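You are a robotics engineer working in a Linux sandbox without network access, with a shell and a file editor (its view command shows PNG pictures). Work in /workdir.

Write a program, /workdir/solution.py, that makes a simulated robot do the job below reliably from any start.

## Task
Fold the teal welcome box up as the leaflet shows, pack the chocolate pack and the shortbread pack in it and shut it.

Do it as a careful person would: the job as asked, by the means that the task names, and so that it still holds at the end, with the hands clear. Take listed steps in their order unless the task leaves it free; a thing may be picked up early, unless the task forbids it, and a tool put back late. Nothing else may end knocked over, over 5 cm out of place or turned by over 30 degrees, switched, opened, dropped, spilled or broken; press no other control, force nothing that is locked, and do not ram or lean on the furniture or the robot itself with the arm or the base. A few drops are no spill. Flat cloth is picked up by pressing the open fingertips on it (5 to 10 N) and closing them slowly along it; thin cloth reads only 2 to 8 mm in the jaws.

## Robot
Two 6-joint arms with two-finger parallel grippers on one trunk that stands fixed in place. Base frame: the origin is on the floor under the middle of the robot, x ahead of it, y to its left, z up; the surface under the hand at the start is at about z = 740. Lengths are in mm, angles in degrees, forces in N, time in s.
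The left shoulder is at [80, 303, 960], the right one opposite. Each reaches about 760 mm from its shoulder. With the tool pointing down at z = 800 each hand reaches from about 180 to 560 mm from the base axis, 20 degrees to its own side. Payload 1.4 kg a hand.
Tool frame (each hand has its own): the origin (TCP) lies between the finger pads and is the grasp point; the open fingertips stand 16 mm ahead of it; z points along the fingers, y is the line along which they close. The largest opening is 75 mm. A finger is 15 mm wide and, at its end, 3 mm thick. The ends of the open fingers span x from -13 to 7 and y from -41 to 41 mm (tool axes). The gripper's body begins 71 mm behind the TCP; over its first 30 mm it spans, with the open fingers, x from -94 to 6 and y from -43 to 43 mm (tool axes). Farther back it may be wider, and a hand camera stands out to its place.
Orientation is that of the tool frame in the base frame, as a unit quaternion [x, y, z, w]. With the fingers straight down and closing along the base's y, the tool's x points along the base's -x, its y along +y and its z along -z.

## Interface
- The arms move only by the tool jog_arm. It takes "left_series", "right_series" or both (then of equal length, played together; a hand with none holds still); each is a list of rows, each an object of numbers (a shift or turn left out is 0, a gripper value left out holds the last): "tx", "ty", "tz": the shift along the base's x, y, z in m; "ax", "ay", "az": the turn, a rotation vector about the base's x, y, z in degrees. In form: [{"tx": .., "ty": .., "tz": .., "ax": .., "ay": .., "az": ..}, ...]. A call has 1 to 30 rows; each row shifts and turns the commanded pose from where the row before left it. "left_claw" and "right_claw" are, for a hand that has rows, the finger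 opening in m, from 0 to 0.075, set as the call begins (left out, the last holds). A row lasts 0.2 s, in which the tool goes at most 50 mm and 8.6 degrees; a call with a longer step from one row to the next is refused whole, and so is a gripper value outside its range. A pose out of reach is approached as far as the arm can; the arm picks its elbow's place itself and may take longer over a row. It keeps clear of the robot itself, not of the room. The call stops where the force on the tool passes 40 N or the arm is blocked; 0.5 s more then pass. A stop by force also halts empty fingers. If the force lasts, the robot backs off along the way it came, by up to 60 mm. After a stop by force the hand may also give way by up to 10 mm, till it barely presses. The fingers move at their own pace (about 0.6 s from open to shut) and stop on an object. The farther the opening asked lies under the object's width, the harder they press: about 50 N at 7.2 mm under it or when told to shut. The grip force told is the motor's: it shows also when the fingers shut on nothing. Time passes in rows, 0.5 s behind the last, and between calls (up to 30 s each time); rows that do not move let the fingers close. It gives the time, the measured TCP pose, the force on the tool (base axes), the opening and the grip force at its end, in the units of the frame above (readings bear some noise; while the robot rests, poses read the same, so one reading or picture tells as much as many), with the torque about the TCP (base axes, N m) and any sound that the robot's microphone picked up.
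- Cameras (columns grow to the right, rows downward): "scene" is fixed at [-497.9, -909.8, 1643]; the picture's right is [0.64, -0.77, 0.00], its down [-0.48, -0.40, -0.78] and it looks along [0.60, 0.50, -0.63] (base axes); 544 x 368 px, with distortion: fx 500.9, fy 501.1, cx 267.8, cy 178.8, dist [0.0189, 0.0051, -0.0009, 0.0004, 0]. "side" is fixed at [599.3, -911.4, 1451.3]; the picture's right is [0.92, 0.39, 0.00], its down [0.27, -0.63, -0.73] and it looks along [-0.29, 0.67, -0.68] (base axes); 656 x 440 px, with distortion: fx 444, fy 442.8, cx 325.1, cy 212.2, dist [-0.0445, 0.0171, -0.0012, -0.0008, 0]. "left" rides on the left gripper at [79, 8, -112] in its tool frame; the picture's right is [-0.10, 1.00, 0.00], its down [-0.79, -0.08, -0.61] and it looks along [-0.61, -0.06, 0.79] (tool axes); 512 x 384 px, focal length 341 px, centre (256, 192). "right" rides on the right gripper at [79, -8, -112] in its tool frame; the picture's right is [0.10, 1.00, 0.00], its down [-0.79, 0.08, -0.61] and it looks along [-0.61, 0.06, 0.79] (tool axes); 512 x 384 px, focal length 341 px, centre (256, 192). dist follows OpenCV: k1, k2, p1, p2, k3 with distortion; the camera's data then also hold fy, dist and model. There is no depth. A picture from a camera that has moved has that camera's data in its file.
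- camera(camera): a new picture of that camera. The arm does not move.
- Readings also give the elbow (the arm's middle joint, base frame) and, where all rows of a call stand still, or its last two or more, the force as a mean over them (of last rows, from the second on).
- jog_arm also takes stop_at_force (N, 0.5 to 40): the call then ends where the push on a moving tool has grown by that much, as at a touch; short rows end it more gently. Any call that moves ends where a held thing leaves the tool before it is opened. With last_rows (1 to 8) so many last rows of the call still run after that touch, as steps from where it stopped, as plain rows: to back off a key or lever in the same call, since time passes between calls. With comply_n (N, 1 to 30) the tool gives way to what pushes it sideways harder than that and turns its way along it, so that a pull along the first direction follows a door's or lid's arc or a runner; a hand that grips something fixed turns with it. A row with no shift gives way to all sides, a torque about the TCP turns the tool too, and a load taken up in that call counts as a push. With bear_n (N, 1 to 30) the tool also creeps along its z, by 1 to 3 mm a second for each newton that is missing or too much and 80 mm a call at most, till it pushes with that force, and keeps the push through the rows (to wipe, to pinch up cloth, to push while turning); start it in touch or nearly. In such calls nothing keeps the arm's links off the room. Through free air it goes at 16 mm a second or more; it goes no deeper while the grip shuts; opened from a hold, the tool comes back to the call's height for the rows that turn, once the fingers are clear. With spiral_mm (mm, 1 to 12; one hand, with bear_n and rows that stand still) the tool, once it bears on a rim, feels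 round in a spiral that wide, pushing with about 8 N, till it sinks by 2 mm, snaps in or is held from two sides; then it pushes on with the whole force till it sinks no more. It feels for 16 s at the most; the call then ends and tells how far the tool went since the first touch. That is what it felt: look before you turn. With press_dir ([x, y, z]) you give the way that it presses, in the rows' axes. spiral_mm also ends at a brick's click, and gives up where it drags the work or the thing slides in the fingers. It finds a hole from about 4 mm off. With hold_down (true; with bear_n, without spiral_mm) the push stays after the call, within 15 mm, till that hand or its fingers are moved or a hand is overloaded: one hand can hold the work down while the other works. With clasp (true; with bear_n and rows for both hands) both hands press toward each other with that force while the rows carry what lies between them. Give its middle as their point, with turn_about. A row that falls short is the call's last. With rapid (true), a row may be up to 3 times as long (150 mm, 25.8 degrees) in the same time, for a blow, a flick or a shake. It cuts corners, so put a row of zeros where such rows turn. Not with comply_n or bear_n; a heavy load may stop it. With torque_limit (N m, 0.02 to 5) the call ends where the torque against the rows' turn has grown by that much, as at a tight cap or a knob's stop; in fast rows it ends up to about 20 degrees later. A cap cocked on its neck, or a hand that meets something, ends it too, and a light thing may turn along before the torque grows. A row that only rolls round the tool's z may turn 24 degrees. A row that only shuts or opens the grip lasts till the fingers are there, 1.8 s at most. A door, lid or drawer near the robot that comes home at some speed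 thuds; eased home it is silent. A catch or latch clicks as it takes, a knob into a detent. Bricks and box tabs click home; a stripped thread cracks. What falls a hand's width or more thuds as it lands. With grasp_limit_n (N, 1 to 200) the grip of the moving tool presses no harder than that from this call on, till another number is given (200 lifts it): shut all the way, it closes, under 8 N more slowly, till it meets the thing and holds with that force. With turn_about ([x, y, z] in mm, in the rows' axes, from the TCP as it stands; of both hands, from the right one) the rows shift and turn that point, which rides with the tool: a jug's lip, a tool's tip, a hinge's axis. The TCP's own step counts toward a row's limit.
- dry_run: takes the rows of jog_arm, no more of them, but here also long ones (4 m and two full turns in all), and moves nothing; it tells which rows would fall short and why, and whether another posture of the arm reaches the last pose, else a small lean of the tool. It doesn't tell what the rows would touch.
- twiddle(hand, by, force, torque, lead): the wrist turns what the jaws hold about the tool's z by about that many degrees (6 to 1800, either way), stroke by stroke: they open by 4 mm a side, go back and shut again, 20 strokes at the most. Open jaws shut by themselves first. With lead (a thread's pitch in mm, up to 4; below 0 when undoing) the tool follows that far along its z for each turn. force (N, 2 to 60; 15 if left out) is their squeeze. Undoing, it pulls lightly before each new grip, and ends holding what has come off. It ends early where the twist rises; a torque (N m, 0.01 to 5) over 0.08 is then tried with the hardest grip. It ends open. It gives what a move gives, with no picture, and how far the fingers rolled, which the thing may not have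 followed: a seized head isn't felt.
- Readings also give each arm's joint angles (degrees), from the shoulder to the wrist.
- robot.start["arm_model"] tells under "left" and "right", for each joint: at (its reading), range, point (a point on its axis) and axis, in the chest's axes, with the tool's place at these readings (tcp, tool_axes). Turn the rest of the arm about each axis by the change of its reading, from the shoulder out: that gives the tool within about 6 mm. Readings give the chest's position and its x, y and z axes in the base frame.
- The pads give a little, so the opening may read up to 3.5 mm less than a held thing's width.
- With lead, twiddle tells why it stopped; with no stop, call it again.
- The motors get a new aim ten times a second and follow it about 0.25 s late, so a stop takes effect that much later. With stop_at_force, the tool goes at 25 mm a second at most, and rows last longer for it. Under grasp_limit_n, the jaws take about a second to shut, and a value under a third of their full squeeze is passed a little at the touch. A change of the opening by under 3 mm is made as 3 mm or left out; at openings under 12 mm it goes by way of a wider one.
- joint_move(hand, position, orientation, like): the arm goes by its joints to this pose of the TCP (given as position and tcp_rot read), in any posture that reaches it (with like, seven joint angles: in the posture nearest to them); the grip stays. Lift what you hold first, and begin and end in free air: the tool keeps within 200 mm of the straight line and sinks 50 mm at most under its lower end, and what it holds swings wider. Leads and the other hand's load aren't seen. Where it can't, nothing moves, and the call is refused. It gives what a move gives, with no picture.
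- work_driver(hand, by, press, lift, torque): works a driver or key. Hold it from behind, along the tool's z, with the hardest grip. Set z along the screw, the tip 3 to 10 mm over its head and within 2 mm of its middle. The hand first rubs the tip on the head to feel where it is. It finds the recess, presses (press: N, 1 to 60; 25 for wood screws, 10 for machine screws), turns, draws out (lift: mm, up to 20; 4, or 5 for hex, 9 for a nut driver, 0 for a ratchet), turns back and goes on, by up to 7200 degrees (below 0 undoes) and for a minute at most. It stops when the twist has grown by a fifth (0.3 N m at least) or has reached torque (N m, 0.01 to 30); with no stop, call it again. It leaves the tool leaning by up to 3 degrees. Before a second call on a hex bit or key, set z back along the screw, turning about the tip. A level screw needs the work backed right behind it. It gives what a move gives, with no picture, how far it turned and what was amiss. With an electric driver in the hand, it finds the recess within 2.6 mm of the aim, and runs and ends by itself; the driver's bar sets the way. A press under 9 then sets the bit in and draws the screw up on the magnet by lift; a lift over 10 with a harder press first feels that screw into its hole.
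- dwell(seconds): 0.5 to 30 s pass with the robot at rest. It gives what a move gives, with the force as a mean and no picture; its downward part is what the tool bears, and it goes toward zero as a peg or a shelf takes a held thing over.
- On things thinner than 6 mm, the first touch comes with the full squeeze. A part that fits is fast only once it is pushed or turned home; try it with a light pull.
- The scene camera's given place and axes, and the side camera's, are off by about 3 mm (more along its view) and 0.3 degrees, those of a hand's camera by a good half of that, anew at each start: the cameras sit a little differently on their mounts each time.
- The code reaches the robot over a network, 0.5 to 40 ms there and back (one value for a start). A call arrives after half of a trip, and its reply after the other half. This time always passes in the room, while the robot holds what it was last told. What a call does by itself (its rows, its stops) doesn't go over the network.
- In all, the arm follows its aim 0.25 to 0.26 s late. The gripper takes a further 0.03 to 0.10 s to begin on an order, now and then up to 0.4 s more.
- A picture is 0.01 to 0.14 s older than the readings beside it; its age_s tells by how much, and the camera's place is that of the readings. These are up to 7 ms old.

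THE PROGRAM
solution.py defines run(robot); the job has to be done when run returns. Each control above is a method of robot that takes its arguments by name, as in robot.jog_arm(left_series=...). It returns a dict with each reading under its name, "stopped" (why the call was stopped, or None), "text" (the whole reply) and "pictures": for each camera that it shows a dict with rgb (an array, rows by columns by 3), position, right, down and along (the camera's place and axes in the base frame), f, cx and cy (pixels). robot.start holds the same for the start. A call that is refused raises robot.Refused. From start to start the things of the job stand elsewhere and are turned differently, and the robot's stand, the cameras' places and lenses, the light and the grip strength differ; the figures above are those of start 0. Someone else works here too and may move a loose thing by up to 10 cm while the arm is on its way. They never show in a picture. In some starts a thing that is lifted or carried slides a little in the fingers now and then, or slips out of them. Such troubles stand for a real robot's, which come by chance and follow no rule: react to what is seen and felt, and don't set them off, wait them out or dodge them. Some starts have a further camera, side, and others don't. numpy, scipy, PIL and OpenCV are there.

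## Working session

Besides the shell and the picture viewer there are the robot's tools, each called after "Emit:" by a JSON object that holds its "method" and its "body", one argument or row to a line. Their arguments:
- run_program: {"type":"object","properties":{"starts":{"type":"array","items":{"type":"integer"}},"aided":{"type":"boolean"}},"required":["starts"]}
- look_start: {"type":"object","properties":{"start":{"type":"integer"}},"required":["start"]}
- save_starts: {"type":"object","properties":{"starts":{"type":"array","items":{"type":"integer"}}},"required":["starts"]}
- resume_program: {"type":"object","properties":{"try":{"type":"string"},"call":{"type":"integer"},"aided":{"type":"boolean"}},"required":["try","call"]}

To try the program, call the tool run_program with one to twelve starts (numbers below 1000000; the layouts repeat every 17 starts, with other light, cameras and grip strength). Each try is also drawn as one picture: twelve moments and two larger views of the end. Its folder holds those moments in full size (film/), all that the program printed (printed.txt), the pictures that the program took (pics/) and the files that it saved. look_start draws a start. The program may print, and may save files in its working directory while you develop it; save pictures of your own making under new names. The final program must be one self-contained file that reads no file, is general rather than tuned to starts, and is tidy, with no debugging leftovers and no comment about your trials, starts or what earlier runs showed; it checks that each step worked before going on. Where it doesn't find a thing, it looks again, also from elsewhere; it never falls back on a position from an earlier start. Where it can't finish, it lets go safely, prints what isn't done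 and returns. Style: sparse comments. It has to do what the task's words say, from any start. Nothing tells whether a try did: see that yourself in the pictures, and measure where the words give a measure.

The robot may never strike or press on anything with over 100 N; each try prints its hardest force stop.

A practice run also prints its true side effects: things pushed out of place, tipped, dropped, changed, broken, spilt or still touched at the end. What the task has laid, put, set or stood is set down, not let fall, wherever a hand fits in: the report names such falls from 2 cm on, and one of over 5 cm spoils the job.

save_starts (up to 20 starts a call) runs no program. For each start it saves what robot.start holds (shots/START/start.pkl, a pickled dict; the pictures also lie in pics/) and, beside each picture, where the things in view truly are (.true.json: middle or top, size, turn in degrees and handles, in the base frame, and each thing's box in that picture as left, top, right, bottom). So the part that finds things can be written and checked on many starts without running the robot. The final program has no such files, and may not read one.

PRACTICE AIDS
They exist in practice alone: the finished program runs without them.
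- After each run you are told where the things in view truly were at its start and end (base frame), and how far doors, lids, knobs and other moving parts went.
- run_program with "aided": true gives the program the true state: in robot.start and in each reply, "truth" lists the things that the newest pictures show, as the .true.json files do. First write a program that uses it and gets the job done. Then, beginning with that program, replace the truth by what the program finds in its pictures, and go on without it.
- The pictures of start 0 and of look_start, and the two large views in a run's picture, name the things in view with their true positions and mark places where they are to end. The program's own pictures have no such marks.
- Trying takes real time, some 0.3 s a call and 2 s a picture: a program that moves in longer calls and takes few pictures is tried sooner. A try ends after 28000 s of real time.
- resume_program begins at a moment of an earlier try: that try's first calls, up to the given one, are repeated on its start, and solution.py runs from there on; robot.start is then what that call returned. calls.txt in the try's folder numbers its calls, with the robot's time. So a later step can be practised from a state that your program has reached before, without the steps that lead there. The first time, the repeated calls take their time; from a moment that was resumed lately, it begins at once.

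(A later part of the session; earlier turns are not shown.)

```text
truly, parts that move: teal welcome box right side turns from 90 (shut) to 0 (open) degrees: 0 at the start, 0 to 126.8 on the way, 89.6 at the end; teal welcome box right back ear turns from 90 (shut) to 0 (open) degrees: 0 at the start, -0.4 to 141.3 on the way, 89.4 at the end; teal welcome box right front ear turns from 90 (shut) to 0 (open) degrees: -0 at the start, -2 to 141.8 on the way, 89.6 at the end; teal welcome box back wall turns from 90 (shut) to 0 (open) degrees: -0 at the start, -1.7 to 90.5 on the way, 87.7 at the end; teal welcome box front wall turns from 90 (shut) to 0 (open) degrees: -0 at the start, -0.2 to 91.2 on the way, 89.4 at the end; teal welcome box wall top turns from 90 (shut) to 0 (open) degrees: -0 at the start, -0.2 to 90.6 on the way, 87.5 at the end; teal welcome box inner wall turns from 90 (shut) to 0 (open) degrees: 0 at the start, -0.3 to 124.9 on the way, 91.6 at the end; teal welcome box left side turns from 90 (shut) to 0 (open) degrees: 0 at the start, 0 to 138.8 on the way, 89.7 at the end
carry the shortbread pack
carry the chocolate pack
trouble: stopped in row 4 (left hand): the held thing left the tool
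carry the chocolate pack
bend the side-
bend the side-
bend the side-
take hold of the side-
move the box
bend the side+
bend the side+
bend the side+
bend the side+
bend the side+
take hold of the side+
move the box
turn the front ear+
turn the front ear+
turn the front ear-
turn the back ear+
turn the back ear-
bend the top
bend the top
raise the front
move the box
roll the inner wall in
move the box
roll the tray over
take hold of the flap
press the inner wall down
move the box
turn the wing+
move the box
turn the wing-
lay the lid down
move the box
bend the wing-
bend the wing+
bend the wing+
move the box
take hold of the flap
press the inner wall down
carry the chocolate pack
carry the shortbread pack
move the box
shut the lid
The box is folded, packed and shut.

start 8520: the program ran to its end; ended at 2101 s after 992 calls; force stops 0; side effects: none; picture: runs/104_start8520/film.png
truly, at the start (base frame, mm): teal welcome box middle [265.0, -176.0, 741.0], turned 147.0 degrees; chocolate pack middle [357.0, 145.0, 749.0], turned 165.0 degrees; teal welcome box inside top [264.0, -177.0, 743.0], turned 147.0 degrees; shortbread pack middle [207.0, 174.0, 750.0], turned 28.0 degrees; teal welcome box front wall middle [322.0, -86.0, 741.0], turned to -0.0 degrees (shut 90.0, open 0.0); teal welcome box inner wall middle [352.0, -40.0, 741.0], turned to -0.0 degrees (shut 90.0, open 0.0); teal welcome box left side middle [363.0, -238.0, 741.0], turned to 0.0 degrees (shut 90.0, open 0.0); teal welcome box wall top middle [337.0, -63.0, 741.0], turned to -0.0 degrees (shut 90.0, open 0.0); teal welcome box right front ear middle [225.0, -23.0, 741.0], turned to -0.0 degrees (shut 90.0, open 0.0); teal welcome box left front ear middle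 [420.0, -148.0, 741.0], turned to -0.0 degrees (shut 90.0, open 0.0); teal welcome box back wall middle [207.0, -266.0, 741.0], turned to -0.0 degrees (shut 90.0, open 0.0); teal welcome box right side middle [167.0, -113.0, 741.0], turned to 0.0 degrees (shut 90.0, open 0.0); teal welcome box left back ear middle [305.0, -327.0, 741.0], turned to 0.0 degrees (shut 90.0, open 0.0); teal welcome box lid middle [153.0, -351.0, 741.0], turned to -0.0 degrees (shut 90.0, open 0.0); teal welcome box left lid wing middle [241.0, -410.0, 741.0], turned to 0.0 degrees (shut 90.0, open 0.0); leaflet middle [622.0, -258.0, 873.0], turned -88.0 degrees
truly, at the end (base frame, mm): teal welcome box middle [382.0, 11.0, 741.0], turned -171.0 degrees; chocolate pack middle [417.0, 14.0, 752.0], turned 99.0 degrees; teal welcome box inside top [382.0, 10.0, 743.0], turned -171.0 degrees; shortbread pack middle [344.0, 3.0, 753.0], turned -81.0 degrees; teal welcome box wall top middle [369.0, 89.0, 791.0], turned to 87.7 degrees (shut 90.0, open 0.0); teal welcome box front wall middle [369.0, 92.0, 766.0], turned to 89.4 degrees (shut 90.0, open 0.0); teal welcome box right front ear middle [308.0, 79.0, 766.0], turned to 89.6 degrees (shut 90.0, open 0.0); teal welcome box inner wall middle [370.0, 85.0, 767.0], turned to 91.5 degrees (shut 90.0, open 0.0); teal welcome box lid flap middle [371.0, 81.0, 764.0], turned to 85.7 degrees (shut 90.0, open 0.0); teal welcome box left front ear middle [431.0, 98.0, 766.0], turned to 89.6 degrees (shut 90.0, open 0.0); leaflet middle [623.0, -258.0, 873.0], turned -88.0 degrees; teal welcome box right back ear middle [331.0, -76.0, 766.0], turned to 90.5 degrees (shut 90.0, open 0.0); teal welcome box back wall middle [395.0, -70.0,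 766.0], turned to 88.3 degrees (shut 90.0, open 0.0); teal welcome box lid middle [383.0, 5.0, 787.0], turned to 94.1 degrees (shut 90.0, open 0.0); teal welcome box left back ear middle [457.0, -56.0, 766.0], turned to 90.1 degrees (shut 90.0, open 0.0)
truly, parts that move: teal welcome box front wall turns from 90 (shut) to 0 (open) degrees: -0 at the start, -2.7 to 93.8 on the way, 89.4 at the end; teal welcome box inner wall turns from 90 (shut) to 0 (open) degrees: -0 at the start, -0.1 to 126.4 on the way, 91.5 at the end; teal welcome box left side turns from 90 (shut) to 0 (open) degrees: 0 at the start, 0 to 128.6 on the way, 89.6 at the end; teal welcome box wall top turns from 90 (shut) to 0 (open) degrees: -0 at the start, -0.2 to 91.7 on the way, 87.7 at the end; teal welcome box right front ear turns from 90 (shut) to 0 (open) degrees: -0 at the start, -1.2 to 141.7 on the way, 89.6 at the end; teal welcome box left front ear turns from 90 (shut) to 0 (open) degrees: -0 at the start, -0 to 132.6 on the way, 89.6 at the end; teal welcome box back wall turns from 90 (shut) to 0 (open) degrees: -0 at the start, -2 to 88.4 on the way, 88.3 at the end; teal welcome box right side turns from 90 (shut) to 0 (open) degrees: 0 at the start, 0 to 127.9 on the way, 89.6 at the end
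carry the shortbread pack
carry the chocolate pack
bend the side-
bend the side-
take hold of the side-
move the box
bend the side-
bend the side+
bend the side+
take hold of the side+
move the box
turn the front ear+
turn the front ear+
turn the front ear-
turn the back ear+
move the box
turn the back ear-
move the box
bend the top
bend the top
move the box
raise the front
move the box
roll the inner wall in
move the box
roll the tray over
move the box
take hold of the flap
press the inner wall down
turn the wing+
move the box
turn the wing-
lay the lid down
move the box
bend the wing-
bend the wing+
move the box
take hold of the flap
press the inner wall down
carry the chocolate pack
carry the shortbread pack
move the box
shut the lid
The box is folded, packed and shut.

start 8502: the program ran to its end; ended at 1925 s after 945 calls; force stops 0; side effects: none; picture: runs/104_start8502/film.png
truly, at the start (base frame, mm): teal welcome box middle [427.0, -183.0, 741.0], turned 157.0 degrees; chocolate pack middle [610.0, 145.0, 749.0], turned 57.0 degrees; teal welcome box inside top [426.0, -185.0, 743.0], turned 157.0 degrees; shortbread pack middle [475.0, 169.0, 750.0], turned -95.0 degrees; teal welcome box right side middle [320.0, -137.0, 741.0], turned to 0.0 degrees (shut 90.0, open 0.0); teal welcome box right back ear middle [278.0, -234.0, 741.0], turned to 0.0 degrees (shut 90.0, open 0.0); teal welcome box right front ear middle [362.0, -38.0, 741.0], turned to -0.0 degrees (shut 90.0, open 0.0); teal welcome box back wall middle [385.0, -281.0, 741.0], turned to -0.0 degrees (shut 90.0, open 0.0); teal welcome box front wall middle [469.0, -85.0, 741.0], turned to -0.0 degrees (shut 90.0, open 0.0); teal welcome box wall top middle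 [480.0, -60.0, 741.0], turned to -0.0 degrees (shut 90.0, open 0.0); teal welcome box right lid wing middle [246.0, -335.0, 741.0], turned to 0.0 degrees (shut 90.0, open 0.0); teal welcome box inner wall middle [490.0, -35.0, 741.0], turned to -0.0 degrees (shut 90.0, open 0.0); teal welcome box lid middle [345.0, -373.0, 741.0], turned to -0.0 degrees (shut 90.0, open 0.0); teal welcome box left side middle [533.0, -229.0, 741.0], turned to 0.0 degrees (shut 90.0, open 0.0); teal welcome box left back ear middle [491.0, -326.0, 741.0], turned to 0.0 degrees (shut 90.0, open 0.0); teal welcome box left front ear middle [576.0, -130.0, 741.0], turned to -0.0 degrees (shut 90.0, open 0.0)
truly, at the end (base frame, mm): teal welcome box middle [395.0, 6.0, 741.0], turned -171.0 degrees; chocolate pack middle [434.0, 7.0, 752.0], turned -82.0 degrees; teal welcome box inside top [396.0, 5.0, 743.0], turned -171.0 degrees; shortbread pack middle [356.0, -2.0, 753.0], turned 99.0 degrees; teal welcome box wall top middle [383.0, 84.0, 791.0], turned to 87.1 degrees (shut 90.0, open 0.0); teal welcome box right back ear middle [344.0, -81.0, 766.0], turned to 89.4 degrees (shut 90.0, open 0.0); teal welcome box front wall middle [382.0, 87.0, 766.0], turned to 89.4 degrees (shut 90.0, open 0.0); teal welcome box right front ear middle [321.0, 74.0, 766.0], turned to 89.6 degrees (shut 90.0, open 0.0); teal welcome box inner wall middle [384.0, 80.0, 767.0], turned to 92.0 degrees (shut 90.0, open 0.0); teal welcome box lid flap middle [384.0, 76.0, 766.0], turned to 85.4 degrees (shut 90.0, open 0.0); teal welcome box left front ear middle [445.0, 94.0, 766.0], turned to 89.6 degrees (shut 90.0, open 0.0); teal welcome box back wall middle [408.0, -75.0, 766.0], turned to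 87.5 degrees (shut 90.0, open 0.0); teal welcome box left back ear middle [471.0, -61.0, 766.0], turned to 89.4 degrees (shut 90.0, open 0.0); teal welcome box right lid wing middle [309.0, -12.0, 769.0], turned to 87.8 degrees (shut 90.0, open 0.0); teal welcome box right side middle [305.0, -8.0, 766.0], turned to 89.6 degrees (shut 90.0, open 0.0)
truly, parts that move: teal welcome box right side turns from 90 (shut) to 0 (open) degrees: 0 at the start, 0 to 127.2 on the way, 89.6 at the end; teal welcome box right back ear turns from 90 (shut) to 0 (open) degrees: 0 at the start, -1.1 to 141.3 on the way, 89.4 at the end; teal welcome box right front ear turns from 90 (shut) to 0 (open) degrees: -0 at the start, -1 to 141.7 on the way, 89.6 at the end; teal welcome box back wall turns from 90 (shut) to 0 (open) degrees: -0 at the start, -1.7 to 89.1 on the way, 87.5 at the end; teal welcome box front wall turns from 90 (shut) to 0 (open) degrees: -0 at the start, -2.5 to 91.6 on the way, 89.4 at the end; teal welcome box wall top turns from 90 (shut) to 0 (open) degrees: -0 at the start, -0.2 to 90 on the way, 87.1 at the end; teal welcome box right lid wing turns from 90 (shut) to 0 (open) degrees: 0 at the start, 0 to 143.3 on the way, 87.8 at the end; teal welcome box inner wall turns from 90 (shut) to 0 (open) degrees: -0 at the start, -0 to 124.1 on the way, 92 at the end
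carry the shortbread pack
carry the chocolate pack
bend the side-
bend the side-
take hold of the side-
move the box
bend the side+
bend the side+
take hold of the side+
move the box
turn the front ear+
turn the front ear+
turn the front ear-
turn the back ear+
turn the back ear-
bend the top
bend the top
bend the top
raise the front
move the box
roll the inner wall in
move the box
roll the tray over
take hold of the flap
press the inner wall down
move the box
turn the wing+
move the box
turn the wing-
lay the lid down
move the box
bend the wing-
bend the wing+
move the box
take hold of the flap
press the inner wall down
carry the chocolate pack
carry the shortbread pack
move the box
shut the lid
The box is folded, packed and shut.

start 8505: the program ran to its end; ended at 1939 s after 967 calls; force stops 0; side effects: none; picture: runs/104_start8505/film.png
truly, at the start (base frame, mm): teal welcome box middle [496.0, -5.0, 741.0], turned -175.0 degrees; chocolate pack middle [496.0, 297.0, 749.0], turned -41.0 degrees; teal welcome box inside top [496.0, -7.0, 743.0], turned -175.0 degrees; shortbread pack middle [352.0, 258.0, 750.0], turned -127.0 degrees; teal welcome box lid flap middle [520.0, -308.0, 741.0], turned to 0.0 degrees (shut 90.0, open 0.0); teal welcome box right lid wing middle [407.0, -223.0, 741.0], turned to 0.0 degrees (shut 90.0, open 0.0); teal welcome box lid middle [512.0, -212.0, 741.0], turned to 0.0 degrees (shut 90.0, open 0.0); teal welcome box right back ear middle [389.0, -120.0, 741.0], turned to 0.0 degrees (shut 90.0, open 0.0); teal welcome box left lid wing middle [618.0, -206.0, 741.0], turned to 0.0 degrees (shut 90.0, open 0.0); teal welcome box back wall middle [504.0, -111.0, 741.0], turned to -0.0 degrees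 (shut 90.0, open 0.0)
truly, at the end (base frame, mm): teal welcome box middle [399.0, 6.0, 741.0], turned -171.0 degrees; chocolate pack middle [437.0, 9.0, 752.0], turned -81.0 degrees; teal welcome box inside top [399.0, 4.0, 743.0], turned -171.0 degrees; shortbread pack middle [364.0, -4.0, 753.0], turned 99.0 degrees; teal welcome box wall top middle [387.0, 83.0, 791.0], turned to 87.9 degrees (shut 90.0, open 0.0); teal welcome box right front ear middle [325.0, 74.0, 766.0], turned to 89.6 degrees (shut 90.0, open 0.0); teal welcome box right back ear middle [348.0, -82.0, 766.0], turned to 89.5 degrees (shut 90.0, open 0.0); teal welcome box front wall middle [386.0, 87.0, 766.0], turned to 89.4 degrees (shut 90.0, open 0.0); teal welcome box inner wall middle [388.0, 80.0, 767.0], turned to 91.3 degrees (shut 90.0, open 0.0); teal welcome box lid flap middle [388.0, 76.0, 764.0], turned to 86.1 degrees (shut 90.0, open 0.0); teal welcome box left front ear middle [449.0, 93.0, 766.0], turned to 89.6 degrees (shut 90.0, open 0.0); teal welcome box back wall middle [412.0, -75.0, 766.0], turned to 88.5 degrees (shut 90.0, open 0.0); teal welcome box left back ear middle [474.0, -62.0, 766.0], turned to 89.5 degrees (shut 90.0, open 0.0); teal welcome box right lid wing middle [313.0, -12.0, 768.0], turned to 87.9 degrees (shut 90.0, open 0.0)
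truly, parts that move: teal welcome box lid flap turns from 90 (shut) to 0 (open) degrees: 0 at the start, -1.6 to 120.7 on the way, 86.1 at the end; teal welcome box right lid wing turns from 90 (shut) to 0 (open) degrees: 0 at the start, 0 to 142.2 on the way, 87.9 at the end; teal welcome box lid turns from 90 (shut) to 0 (open) degrees: 0 at the start, -7.5 to 93.8 on the way, 93.8 at the end; teal welcome box right back ear turns from 90 (shut) to 0 (open) degrees: 0 at the start, -1.3 to 142.2 on the way, 89.5 at the end; teal welcome box left lid wing turns from 90 (shut) to 0 (open) degrees: 0 at the start, 0 to 151.2 on the way, 88.6 at the end; teal welcome box back wall turns from 90 (shut) to 0 (open) degrees: -0 at the start, -2.7 to 89.1 on the way, 88.5 at the end; teal welcome box inner wall turns from 90 (shut) to 0 (open) degrees: 0 at the start, -0.3 to 128.7 on the way, 91.3 at the end; teal welcome box right front ear turns from 90 (shut) to 0 (open) degrees: -0 at the start, -1.3 to 140 on the way, 89.6 at the end
carry the shortbread pack
bend the side-
bend the side-
bend the side-
bend the side-
take hold of the side-
move the box
bend the side+
bend the side+
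take hold of the side+
move the box
turn the front ear+
turn the front ear+
turn the front ear-
turn the back ear+
turn the back ear-
bend the top
raise the front
move the box
roll the inner wall in
move the box
roll the tray over
take hold of the flap
press the inner wall down
move the box
turn the wing+
move the box
turn the wing-
lay the lid down
move the box
bend the wing-
bend the wing+
bend the wing+
trouble: stopped in row 1 (right hand): the held thing left the tool
take hold of the flap
press the inner wall down
carry the chocolate pack
carry the shortbread pack
move the box
shut the lid
The box is folded, packed and shut.

start 8552: the program ran to its end; ended at 2214 s after 1119 calls; force stops 0; side effects: none; picture: runs/104_start8552/film.png
truly, at the start (base frame, mm): teal welcome box middle [432.0, -23.0, 741.0], turned -169.0 degrees; chocolate pack middle [491.0, 357.0, 749.0], turned 123.0 degrees; teal welcome box inside top [432.0, -24.0, 743.0], turned -169.0 degrees; shortbread pack middle [310.0, 301.0, 750.0], turned -127.0 degrees; teal welcome box right lid wing middle [369.0, -250.0, 741.0], turned to 0.0 degrees (shut 90.0, open 0.0); teal welcome box lid flap middle [492.0, -320.0, 741.0], turned to 0.0 degrees (shut 90.0, open 0.0); teal welcome box lid middle [472.0, -226.0, 741.0], turned to 0.0 degrees (shut 90.0, open 0.0); teal welcome box right back ear middle [339.0, -149.0, 741.0], turned to 0.0 degrees (shut 90.0, open 0.0); teal welcome box back wall middle [453.0, -127.0, 741.0], turned to -0.0 degrees (shut 90.0, open 0.0); teal welcome box left lid wing middle [577.0, -208.0, 741.0], turned to 0.0 degrees (shut 90.0, open 0.0); teal welcome box right side middle [318.0, -45.0, 741.0], turned to 0.0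 degrees (shut 90.0, open 0.0)
truly, at the end (base frame, mm): teal welcome box middle [391.0, 6.0, 741.0], turned -171.0 degrees; chocolate pack middle [427.0, 6.0, 752.0], turned 99.0 degrees; teal welcome box inside top [391.0, 5.0, 743.0], turned -171.0 degrees; shortbread pack middle [356.0, -1.0, 753.0], turned 99.0 degrees; teal welcome box wall top middle [379.0, 84.0, 791.0], turned to 86.3 degrees (shut 90.0, open 0.0); teal welcome box front wall middle [379.0, 87.0, 766.0], turned to 89.4 degrees (shut 90.0, open 0.0); teal welcome box right front ear middle [317.0, 74.0, 766.0], turned to 89.6 degrees (shut 90.0, open 0.0); teal welcome box right back ear middle [340.0, -81.0, 766.0], turned to 89.8 degrees (shut 90.0, open 0.0); teal welcome box inner wall middle [380.0, 80.0, 767.0], turned to 92.8 degrees (shut 90.0, open 0.0); teal welcome box lid flap middle [380.0, 76.0, 764.0], turned to 85.0 degrees (shut 90.0, open 0.0); teal welcome box left front ear middle [441.0, 93.0, 766.0], turned to 89.6 degrees (shut 90.0, open 0.0); teal welcome box back wall middle [404.0, -75.0, 766.0], turned to 87.8 degrees (shut 90.0, open 0.0); teal welcome box left back ear middle [466.0, -62.0, 766.0], turned to 89.4 degrees (shut 90.0, open 0.0); teal welcome box right lid wing middle [305.0, -12.0, 768.0], turned to 88.3 degrees (shut 90.0, open 0.0)
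truly, parts that move: teal welcome box right lid wing turns from 90 (shut) to 0 (open) degrees: 0 at the start, 0 to 150 on the way, 88.3 at the end; teal welcome box lid flap turns from 90 (shut) to 0 (open) degrees: 0 at the start, -0.2 to 112.6 on the way, 85 at the end; teal welcome box lid turns from 90 (shut) to 0 (open) degrees: 0 at the start, -8.2 to 94.7 on the way, 94.7 at the end; teal welcome box right back ear turns from 90 (shut) to 0 (open) degrees: 0 at the start, -1.1 to 141.2 on the way, 89.8 at the end; teal welcome box back wall turns from 90 (shut) to 0 (open) degrees: -0 at the start, -8.9 to 90.5 on the way, 87.8 at the end; teal welcome box left lid wing turns from 90 (shut) to 0 (open) degrees: 0 at the start, 0 to 147.4 on the way, 87.9 at the end; teal welcome box right side turns from 90 (shut) to 0 (open) degrees: 0 at the start, 0 to 134.2 on the way, 89.7 at the end; teal welcome box inner wall turns from 90 (shut) to 0 (open) degrees: 0 at the start, 0 to 134.3 on the way, 92.8 at the end
bend the side-
bend the side-
take hold of the side-
move the box
bend the side+
bend the side+
take hold of the side+
bend the side+
move the box
turn the front ear+
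turn the front ear+
turn the front ear-
turn the back ear+
turn the back ear-
bend the top
raise the front
move the box
roll the inner wall in
roll the inner wall in
roll the inner wall in
roll the inner wall in
roll the inner wall in
roll the inner wall in
move the box
roll the tray over
take hold of the flap
press the inner wall down
move the box
turn the wing+
move the box
turn the wing-
lay the lid down
move the box
bend the wing-
bend the wing-
move the box
bend the wing+
bend the wing+
take hold of the flap
press the inner wall down
move the box
carry the chocolate pack
trouble: the chocolate pack was missed
carry the chocolate pack
carry the shortbread pack
move the box
shut the lid
The box is folded, packed and shut.

start 8513: the program ran to its end; ended at 2121 s after 1070 calls; force stops 1, the hardest at 40 N; side effects: none; picture: runs/104_start8513/film.png
truly, at the start (base frame, mm): teal welcome box middle [413.0, -302.0, 741.0], turned 167.0 degrees; chocolate pack middle [485.0, 5.0, 749.0], turned 21.0 degrees; teal welcome box inside top [412.0, -303.0, 743.0], turned 167.0 degrees; shortbread pack middle [347.0, 136.0, 750.0], turned -162.0 degrees; teal welcome box right side middle [300.0, -275.0, 741.0], turned to 0.0 degrees (shut 90.0, open 0.0); teal welcome box front wall middle [437.0, -198.0, 741.0], turned to -0.0 degrees (shut 90.0, open 0.0); teal welcome box right front ear middle [324.0, -170.0, 741.0], turned to -0.0 degrees (shut 90.0, open 0.0); teal welcome box back wall middle [388.0, -405.0, 741.0], turned to -0.0 degrees (shut 90.0, open 0.0); teal welcome box right back ear middle [276.0, -378.0, 741.0], turned to 0.0 degrees (shut 90.0, open 0.0); teal welcome box wall top middle [443.0, -171.0, 741.0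], turned to -0.0 degrees (shut 90.0, open 0.0); teal welcome box inner wall middle [450.0, -144.0, 741.0], turned to 0.0 degrees (shut 90.0, open 0.0); teal welcome box left side middle [526.0, -328.0, 741.0], turned to 0.0 degrees (shut 90.0, open 0.0); teal welcome box left front ear middle [550.0, -224.0, 741.0], turned to -0.0 degrees (shut 90.0, open 0.0); teal welcome box left back ear middle [501.0, -431.0, 741.0], turned to 0.0 degrees (shut 90.0, open 0.0); teal welcome box lid middle [365.0, -503.0, 741.0], turned to 0.0 degrees (shut 90.0, open 0.0); teal welcome box right lid wing middle [261.0, -482.0, 741.0], turned to 0.0 degrees (shut 90.0, open 0.0)
truly, at the end (base frame, mm): teal welcome box middle [401.0, 2.0, 741.0], turned -171.0 degrees; chocolate pack middle [435.0, 2.0, 752.0], turned -81.0 degrees; teal welcome box inside top [401.0, 1.0, 743.0], turned -171.0 degrees; shortbread pack middle [364.0, -8.0, 753.0], turned 98.0 degrees; teal welcome box wall top middle [389.0, 80.0, 791.0], turned to 87.6 degrees (shut 90.0, open 0.0); teal welcome box front wall middle [388.0, 83.0, 766.0], turned to 89.4 degrees (shut 90.0, open 0.0); teal welcome box right front ear middle [327.0, 71.0, 766.0], turned to 89.6 degrees (shut 90.0, open 0.0); teal welcome box right back ear middle [349.0, -85.0, 766.0], turned to 89.8 degrees (shut 90.0, open 0.0); teal welcome box inner wall middle [389.0, 76.0, 767.0], turned to 91.5 degrees (shut 90.0, open 0.0); teal welcome box lid flap middle [390.0, 72.0, 764.0], turned to 85.1 degrees (shut 90.0, open 0.0); teal welcome box left front ear middle [451.0, 89.0, 766.0], turned to 89.6 degrees (shut 90.0, open 0.0); teal welcome box back wall middle [413.0, -79.0, 766.0], turned to 87.8 degrees (shut 90.0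, open 0.0); teal welcome box left back ear middle [476.0, -65.0, 766.0], turned to 89.8 degrees (shut 90.0, open 0.0); teal welcome box right lid wing middle [315.0, -15.0, 768.0], turned to 87.9 degrees (shut 90.0, open 0.0)
truly, parts that move: teal welcome box right side turns from 90 (shut) to 0 (open) degrees: 0 at the start, 0 to 127.2 on the way, 89.6 at the end; teal welcome box front wall turns from 90 (shut) to 0 (open) degrees: -0 at the start, -2.1 to 91.8 on the way, 89.4 at the end; teal welcome box right front ear turns from 90 (shut) to 0 (open) degrees: -0 at the start, -0.3 to 141.6 on the way, 89.6 at the end; teal welcome box back wall turns from 90 (shut) to 0 (open) degrees: -0 at the start, -1.5 to 90.5 on the way, 87.8 at the end; teal welcome box right back ear turns from 90 (shut) to 0 (open) degrees: 0 at the start, 0 to 141.9 on the way, 89.8 at the end; teal welcome box wall top turns from 90 (shut) to 0 (open) degrees: -0 at the start, -0.2 to 91.9 on the way, 87.6 at the end; teal welcome box inner wall turns from 90 (shut) to 0 (open) degrees: 0 at the start, -0.2 to 124 on the way, 91.5 at the end; teal welcome box left side turns from 90 (shut) to 0 (open) degrees: 0 at the start, 0 to 139 on the way, 89.6 at the end
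carry the shortbread pack
carry the chocolate pack
bend the side-
bend the side-
bend the side-
bend the side-
take hold of the side-
move the box
bend the side+
bend the side+
bend the side+
take hold of the side+
move the box
turn the front ear+
turn the front ear+
turn the front ear-
turn the back ear+
turn the back ear-
bend the top
trouble: stopped (left hand): the held thing left the tool
bend the top
trouble: stopped in row 1 (left hand): the force on the tool passed its limit at 40 N (the readings are from after the stop)
bend the top
raise the front
move the box
roll the inner wall in
move the box
roll the tray over
take hold of the flap
press the inner wall down
move the box
turn the wing+
move the box
turn the wing-
lay the lid down
move the box
bend the wing-
bend the wing+
bend the wing+
bend the wing+
move the box
take hold of the flap
press the inner wall down
carry the chocolate pack
carry the shortbread pack
move the box
shut the lid
The box is folded, packed and shut.
```

```bash
cd /workdir; md5sum solution.py /tmp/final_v3.py runs/104_start8513/solution.py; grep -n -E "open\(|pickle|truth|self\.note|save\(|/workdir|/tmp|import " solution.py; python3 - <<'E'
import glob,cv2,numpy as np
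tiles=[]
for s in (8518,8504,8507,8509,8535,8512,8514,8520,8502,8505,8552,8513):
    d=f'runs/104_start{s}'
    fs=sorted(glob.glob(d+'/pics/*_left.png')+glob.glob(d+'/pics/*_right.png'),key=lambda f:int(f.split('/')[-1].split('_')[0]))
    im=cv2.resize(cv2.imread(fs[-1]),(340,255)); cv2.putText(im,str(s),(5,20),0,0.7,(0,255,255),2); tiles.append(im)
cv2.imwrite('/tmp/ends.png',np.vstack([np.hstack(tiles[k:k+4]) for k in (0,4,8)]))
E
```

```text
3f4938ec6d2e60f8b98df110a18b9e97  solution.py
3f4938ec6d2e60f8b98df110a18b9e97  /tmp/final_v3.py
3f4938ec6d2e60f8b98df110a18b9e97  runs/104_start8513/solution.py
5:from contextlib import suppress
6:from functools import lru_cache
7:from types import SimpleNamespace
9:import cv2
10:import numpy as np
11:from scipy.spatial import ConvexHull, cKDTree
12:from scipy.spatial.transform import Rotation as Rot
2312:    def reopen(self):
```

View /tmp/ends.png

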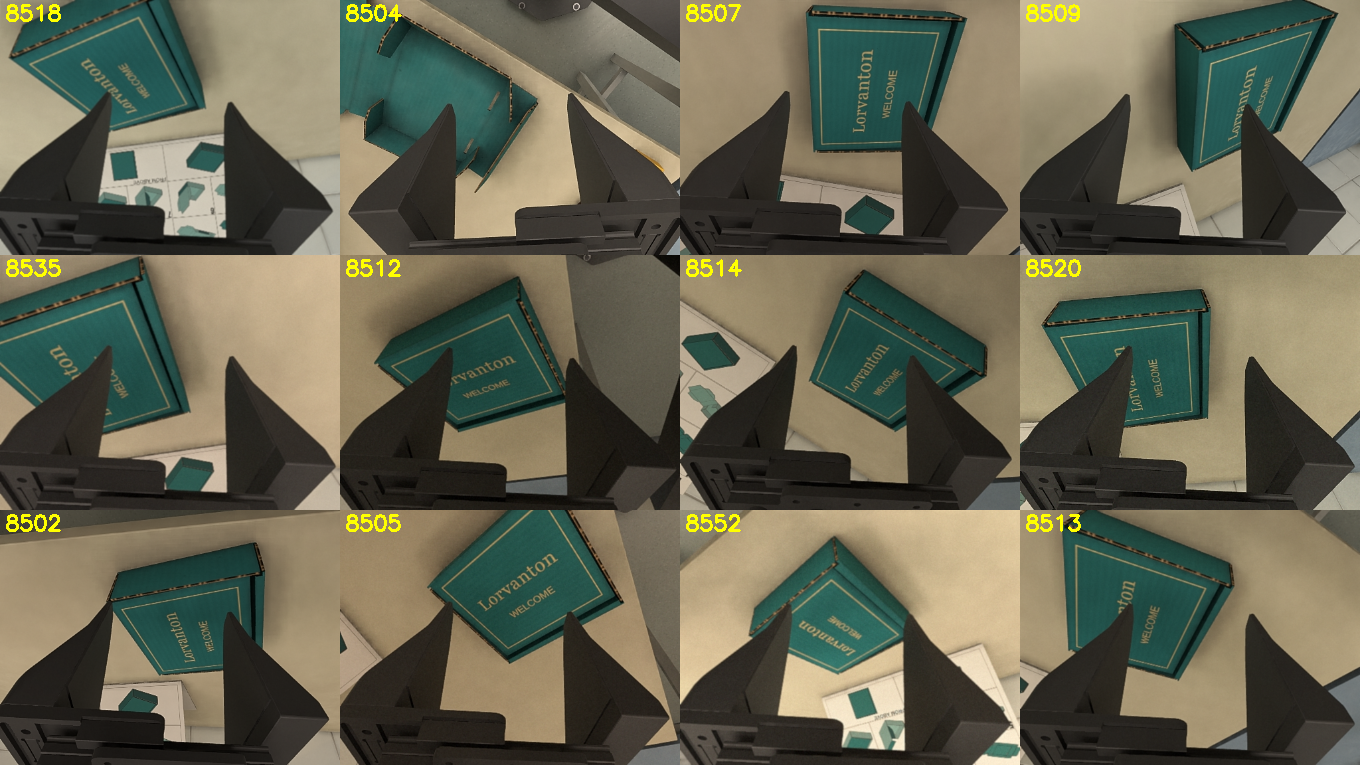

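View /workdir/runs/104_start8504/film.png

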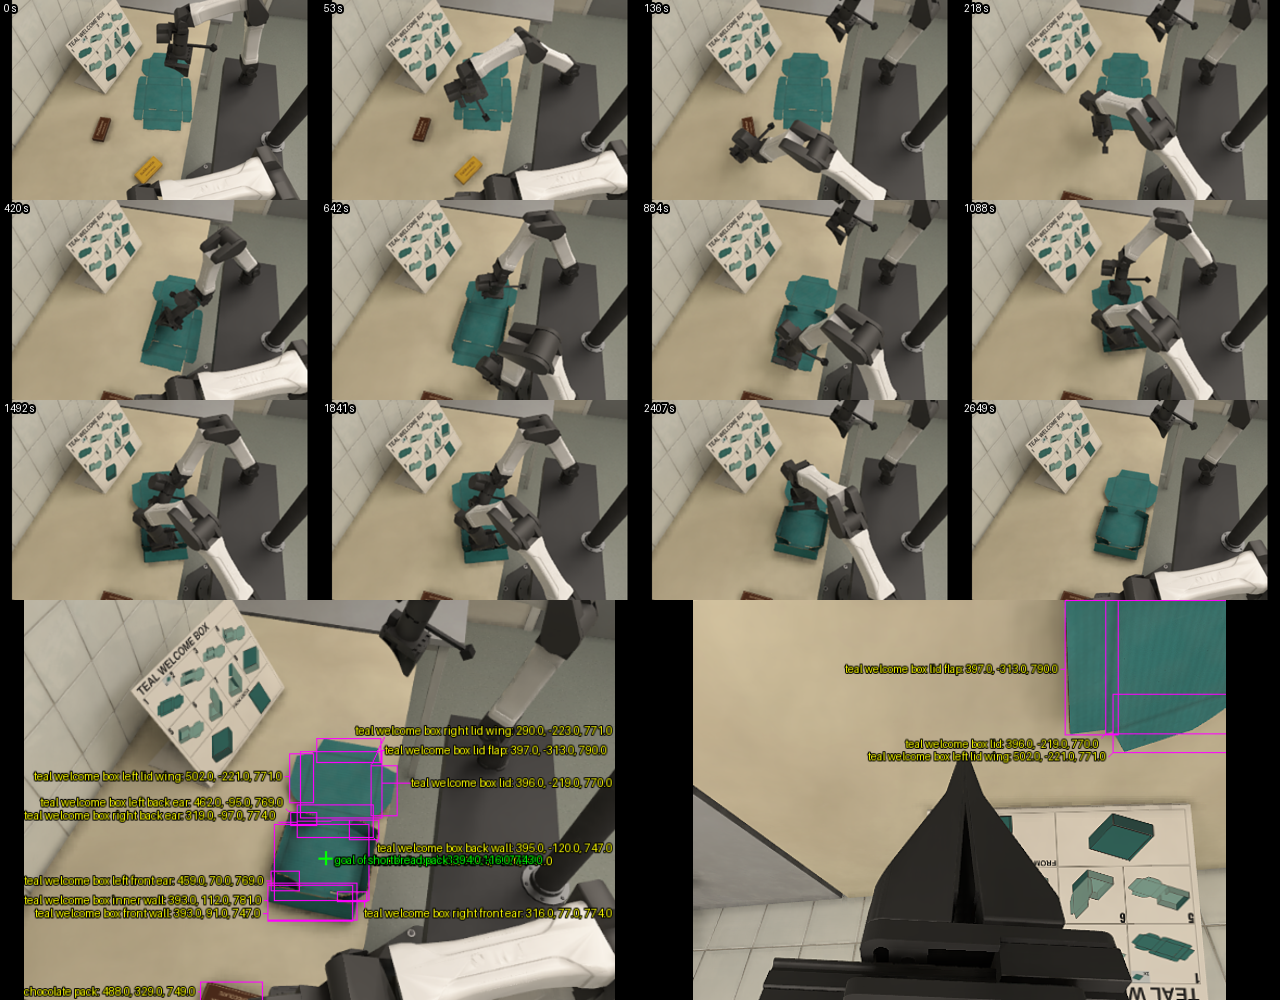

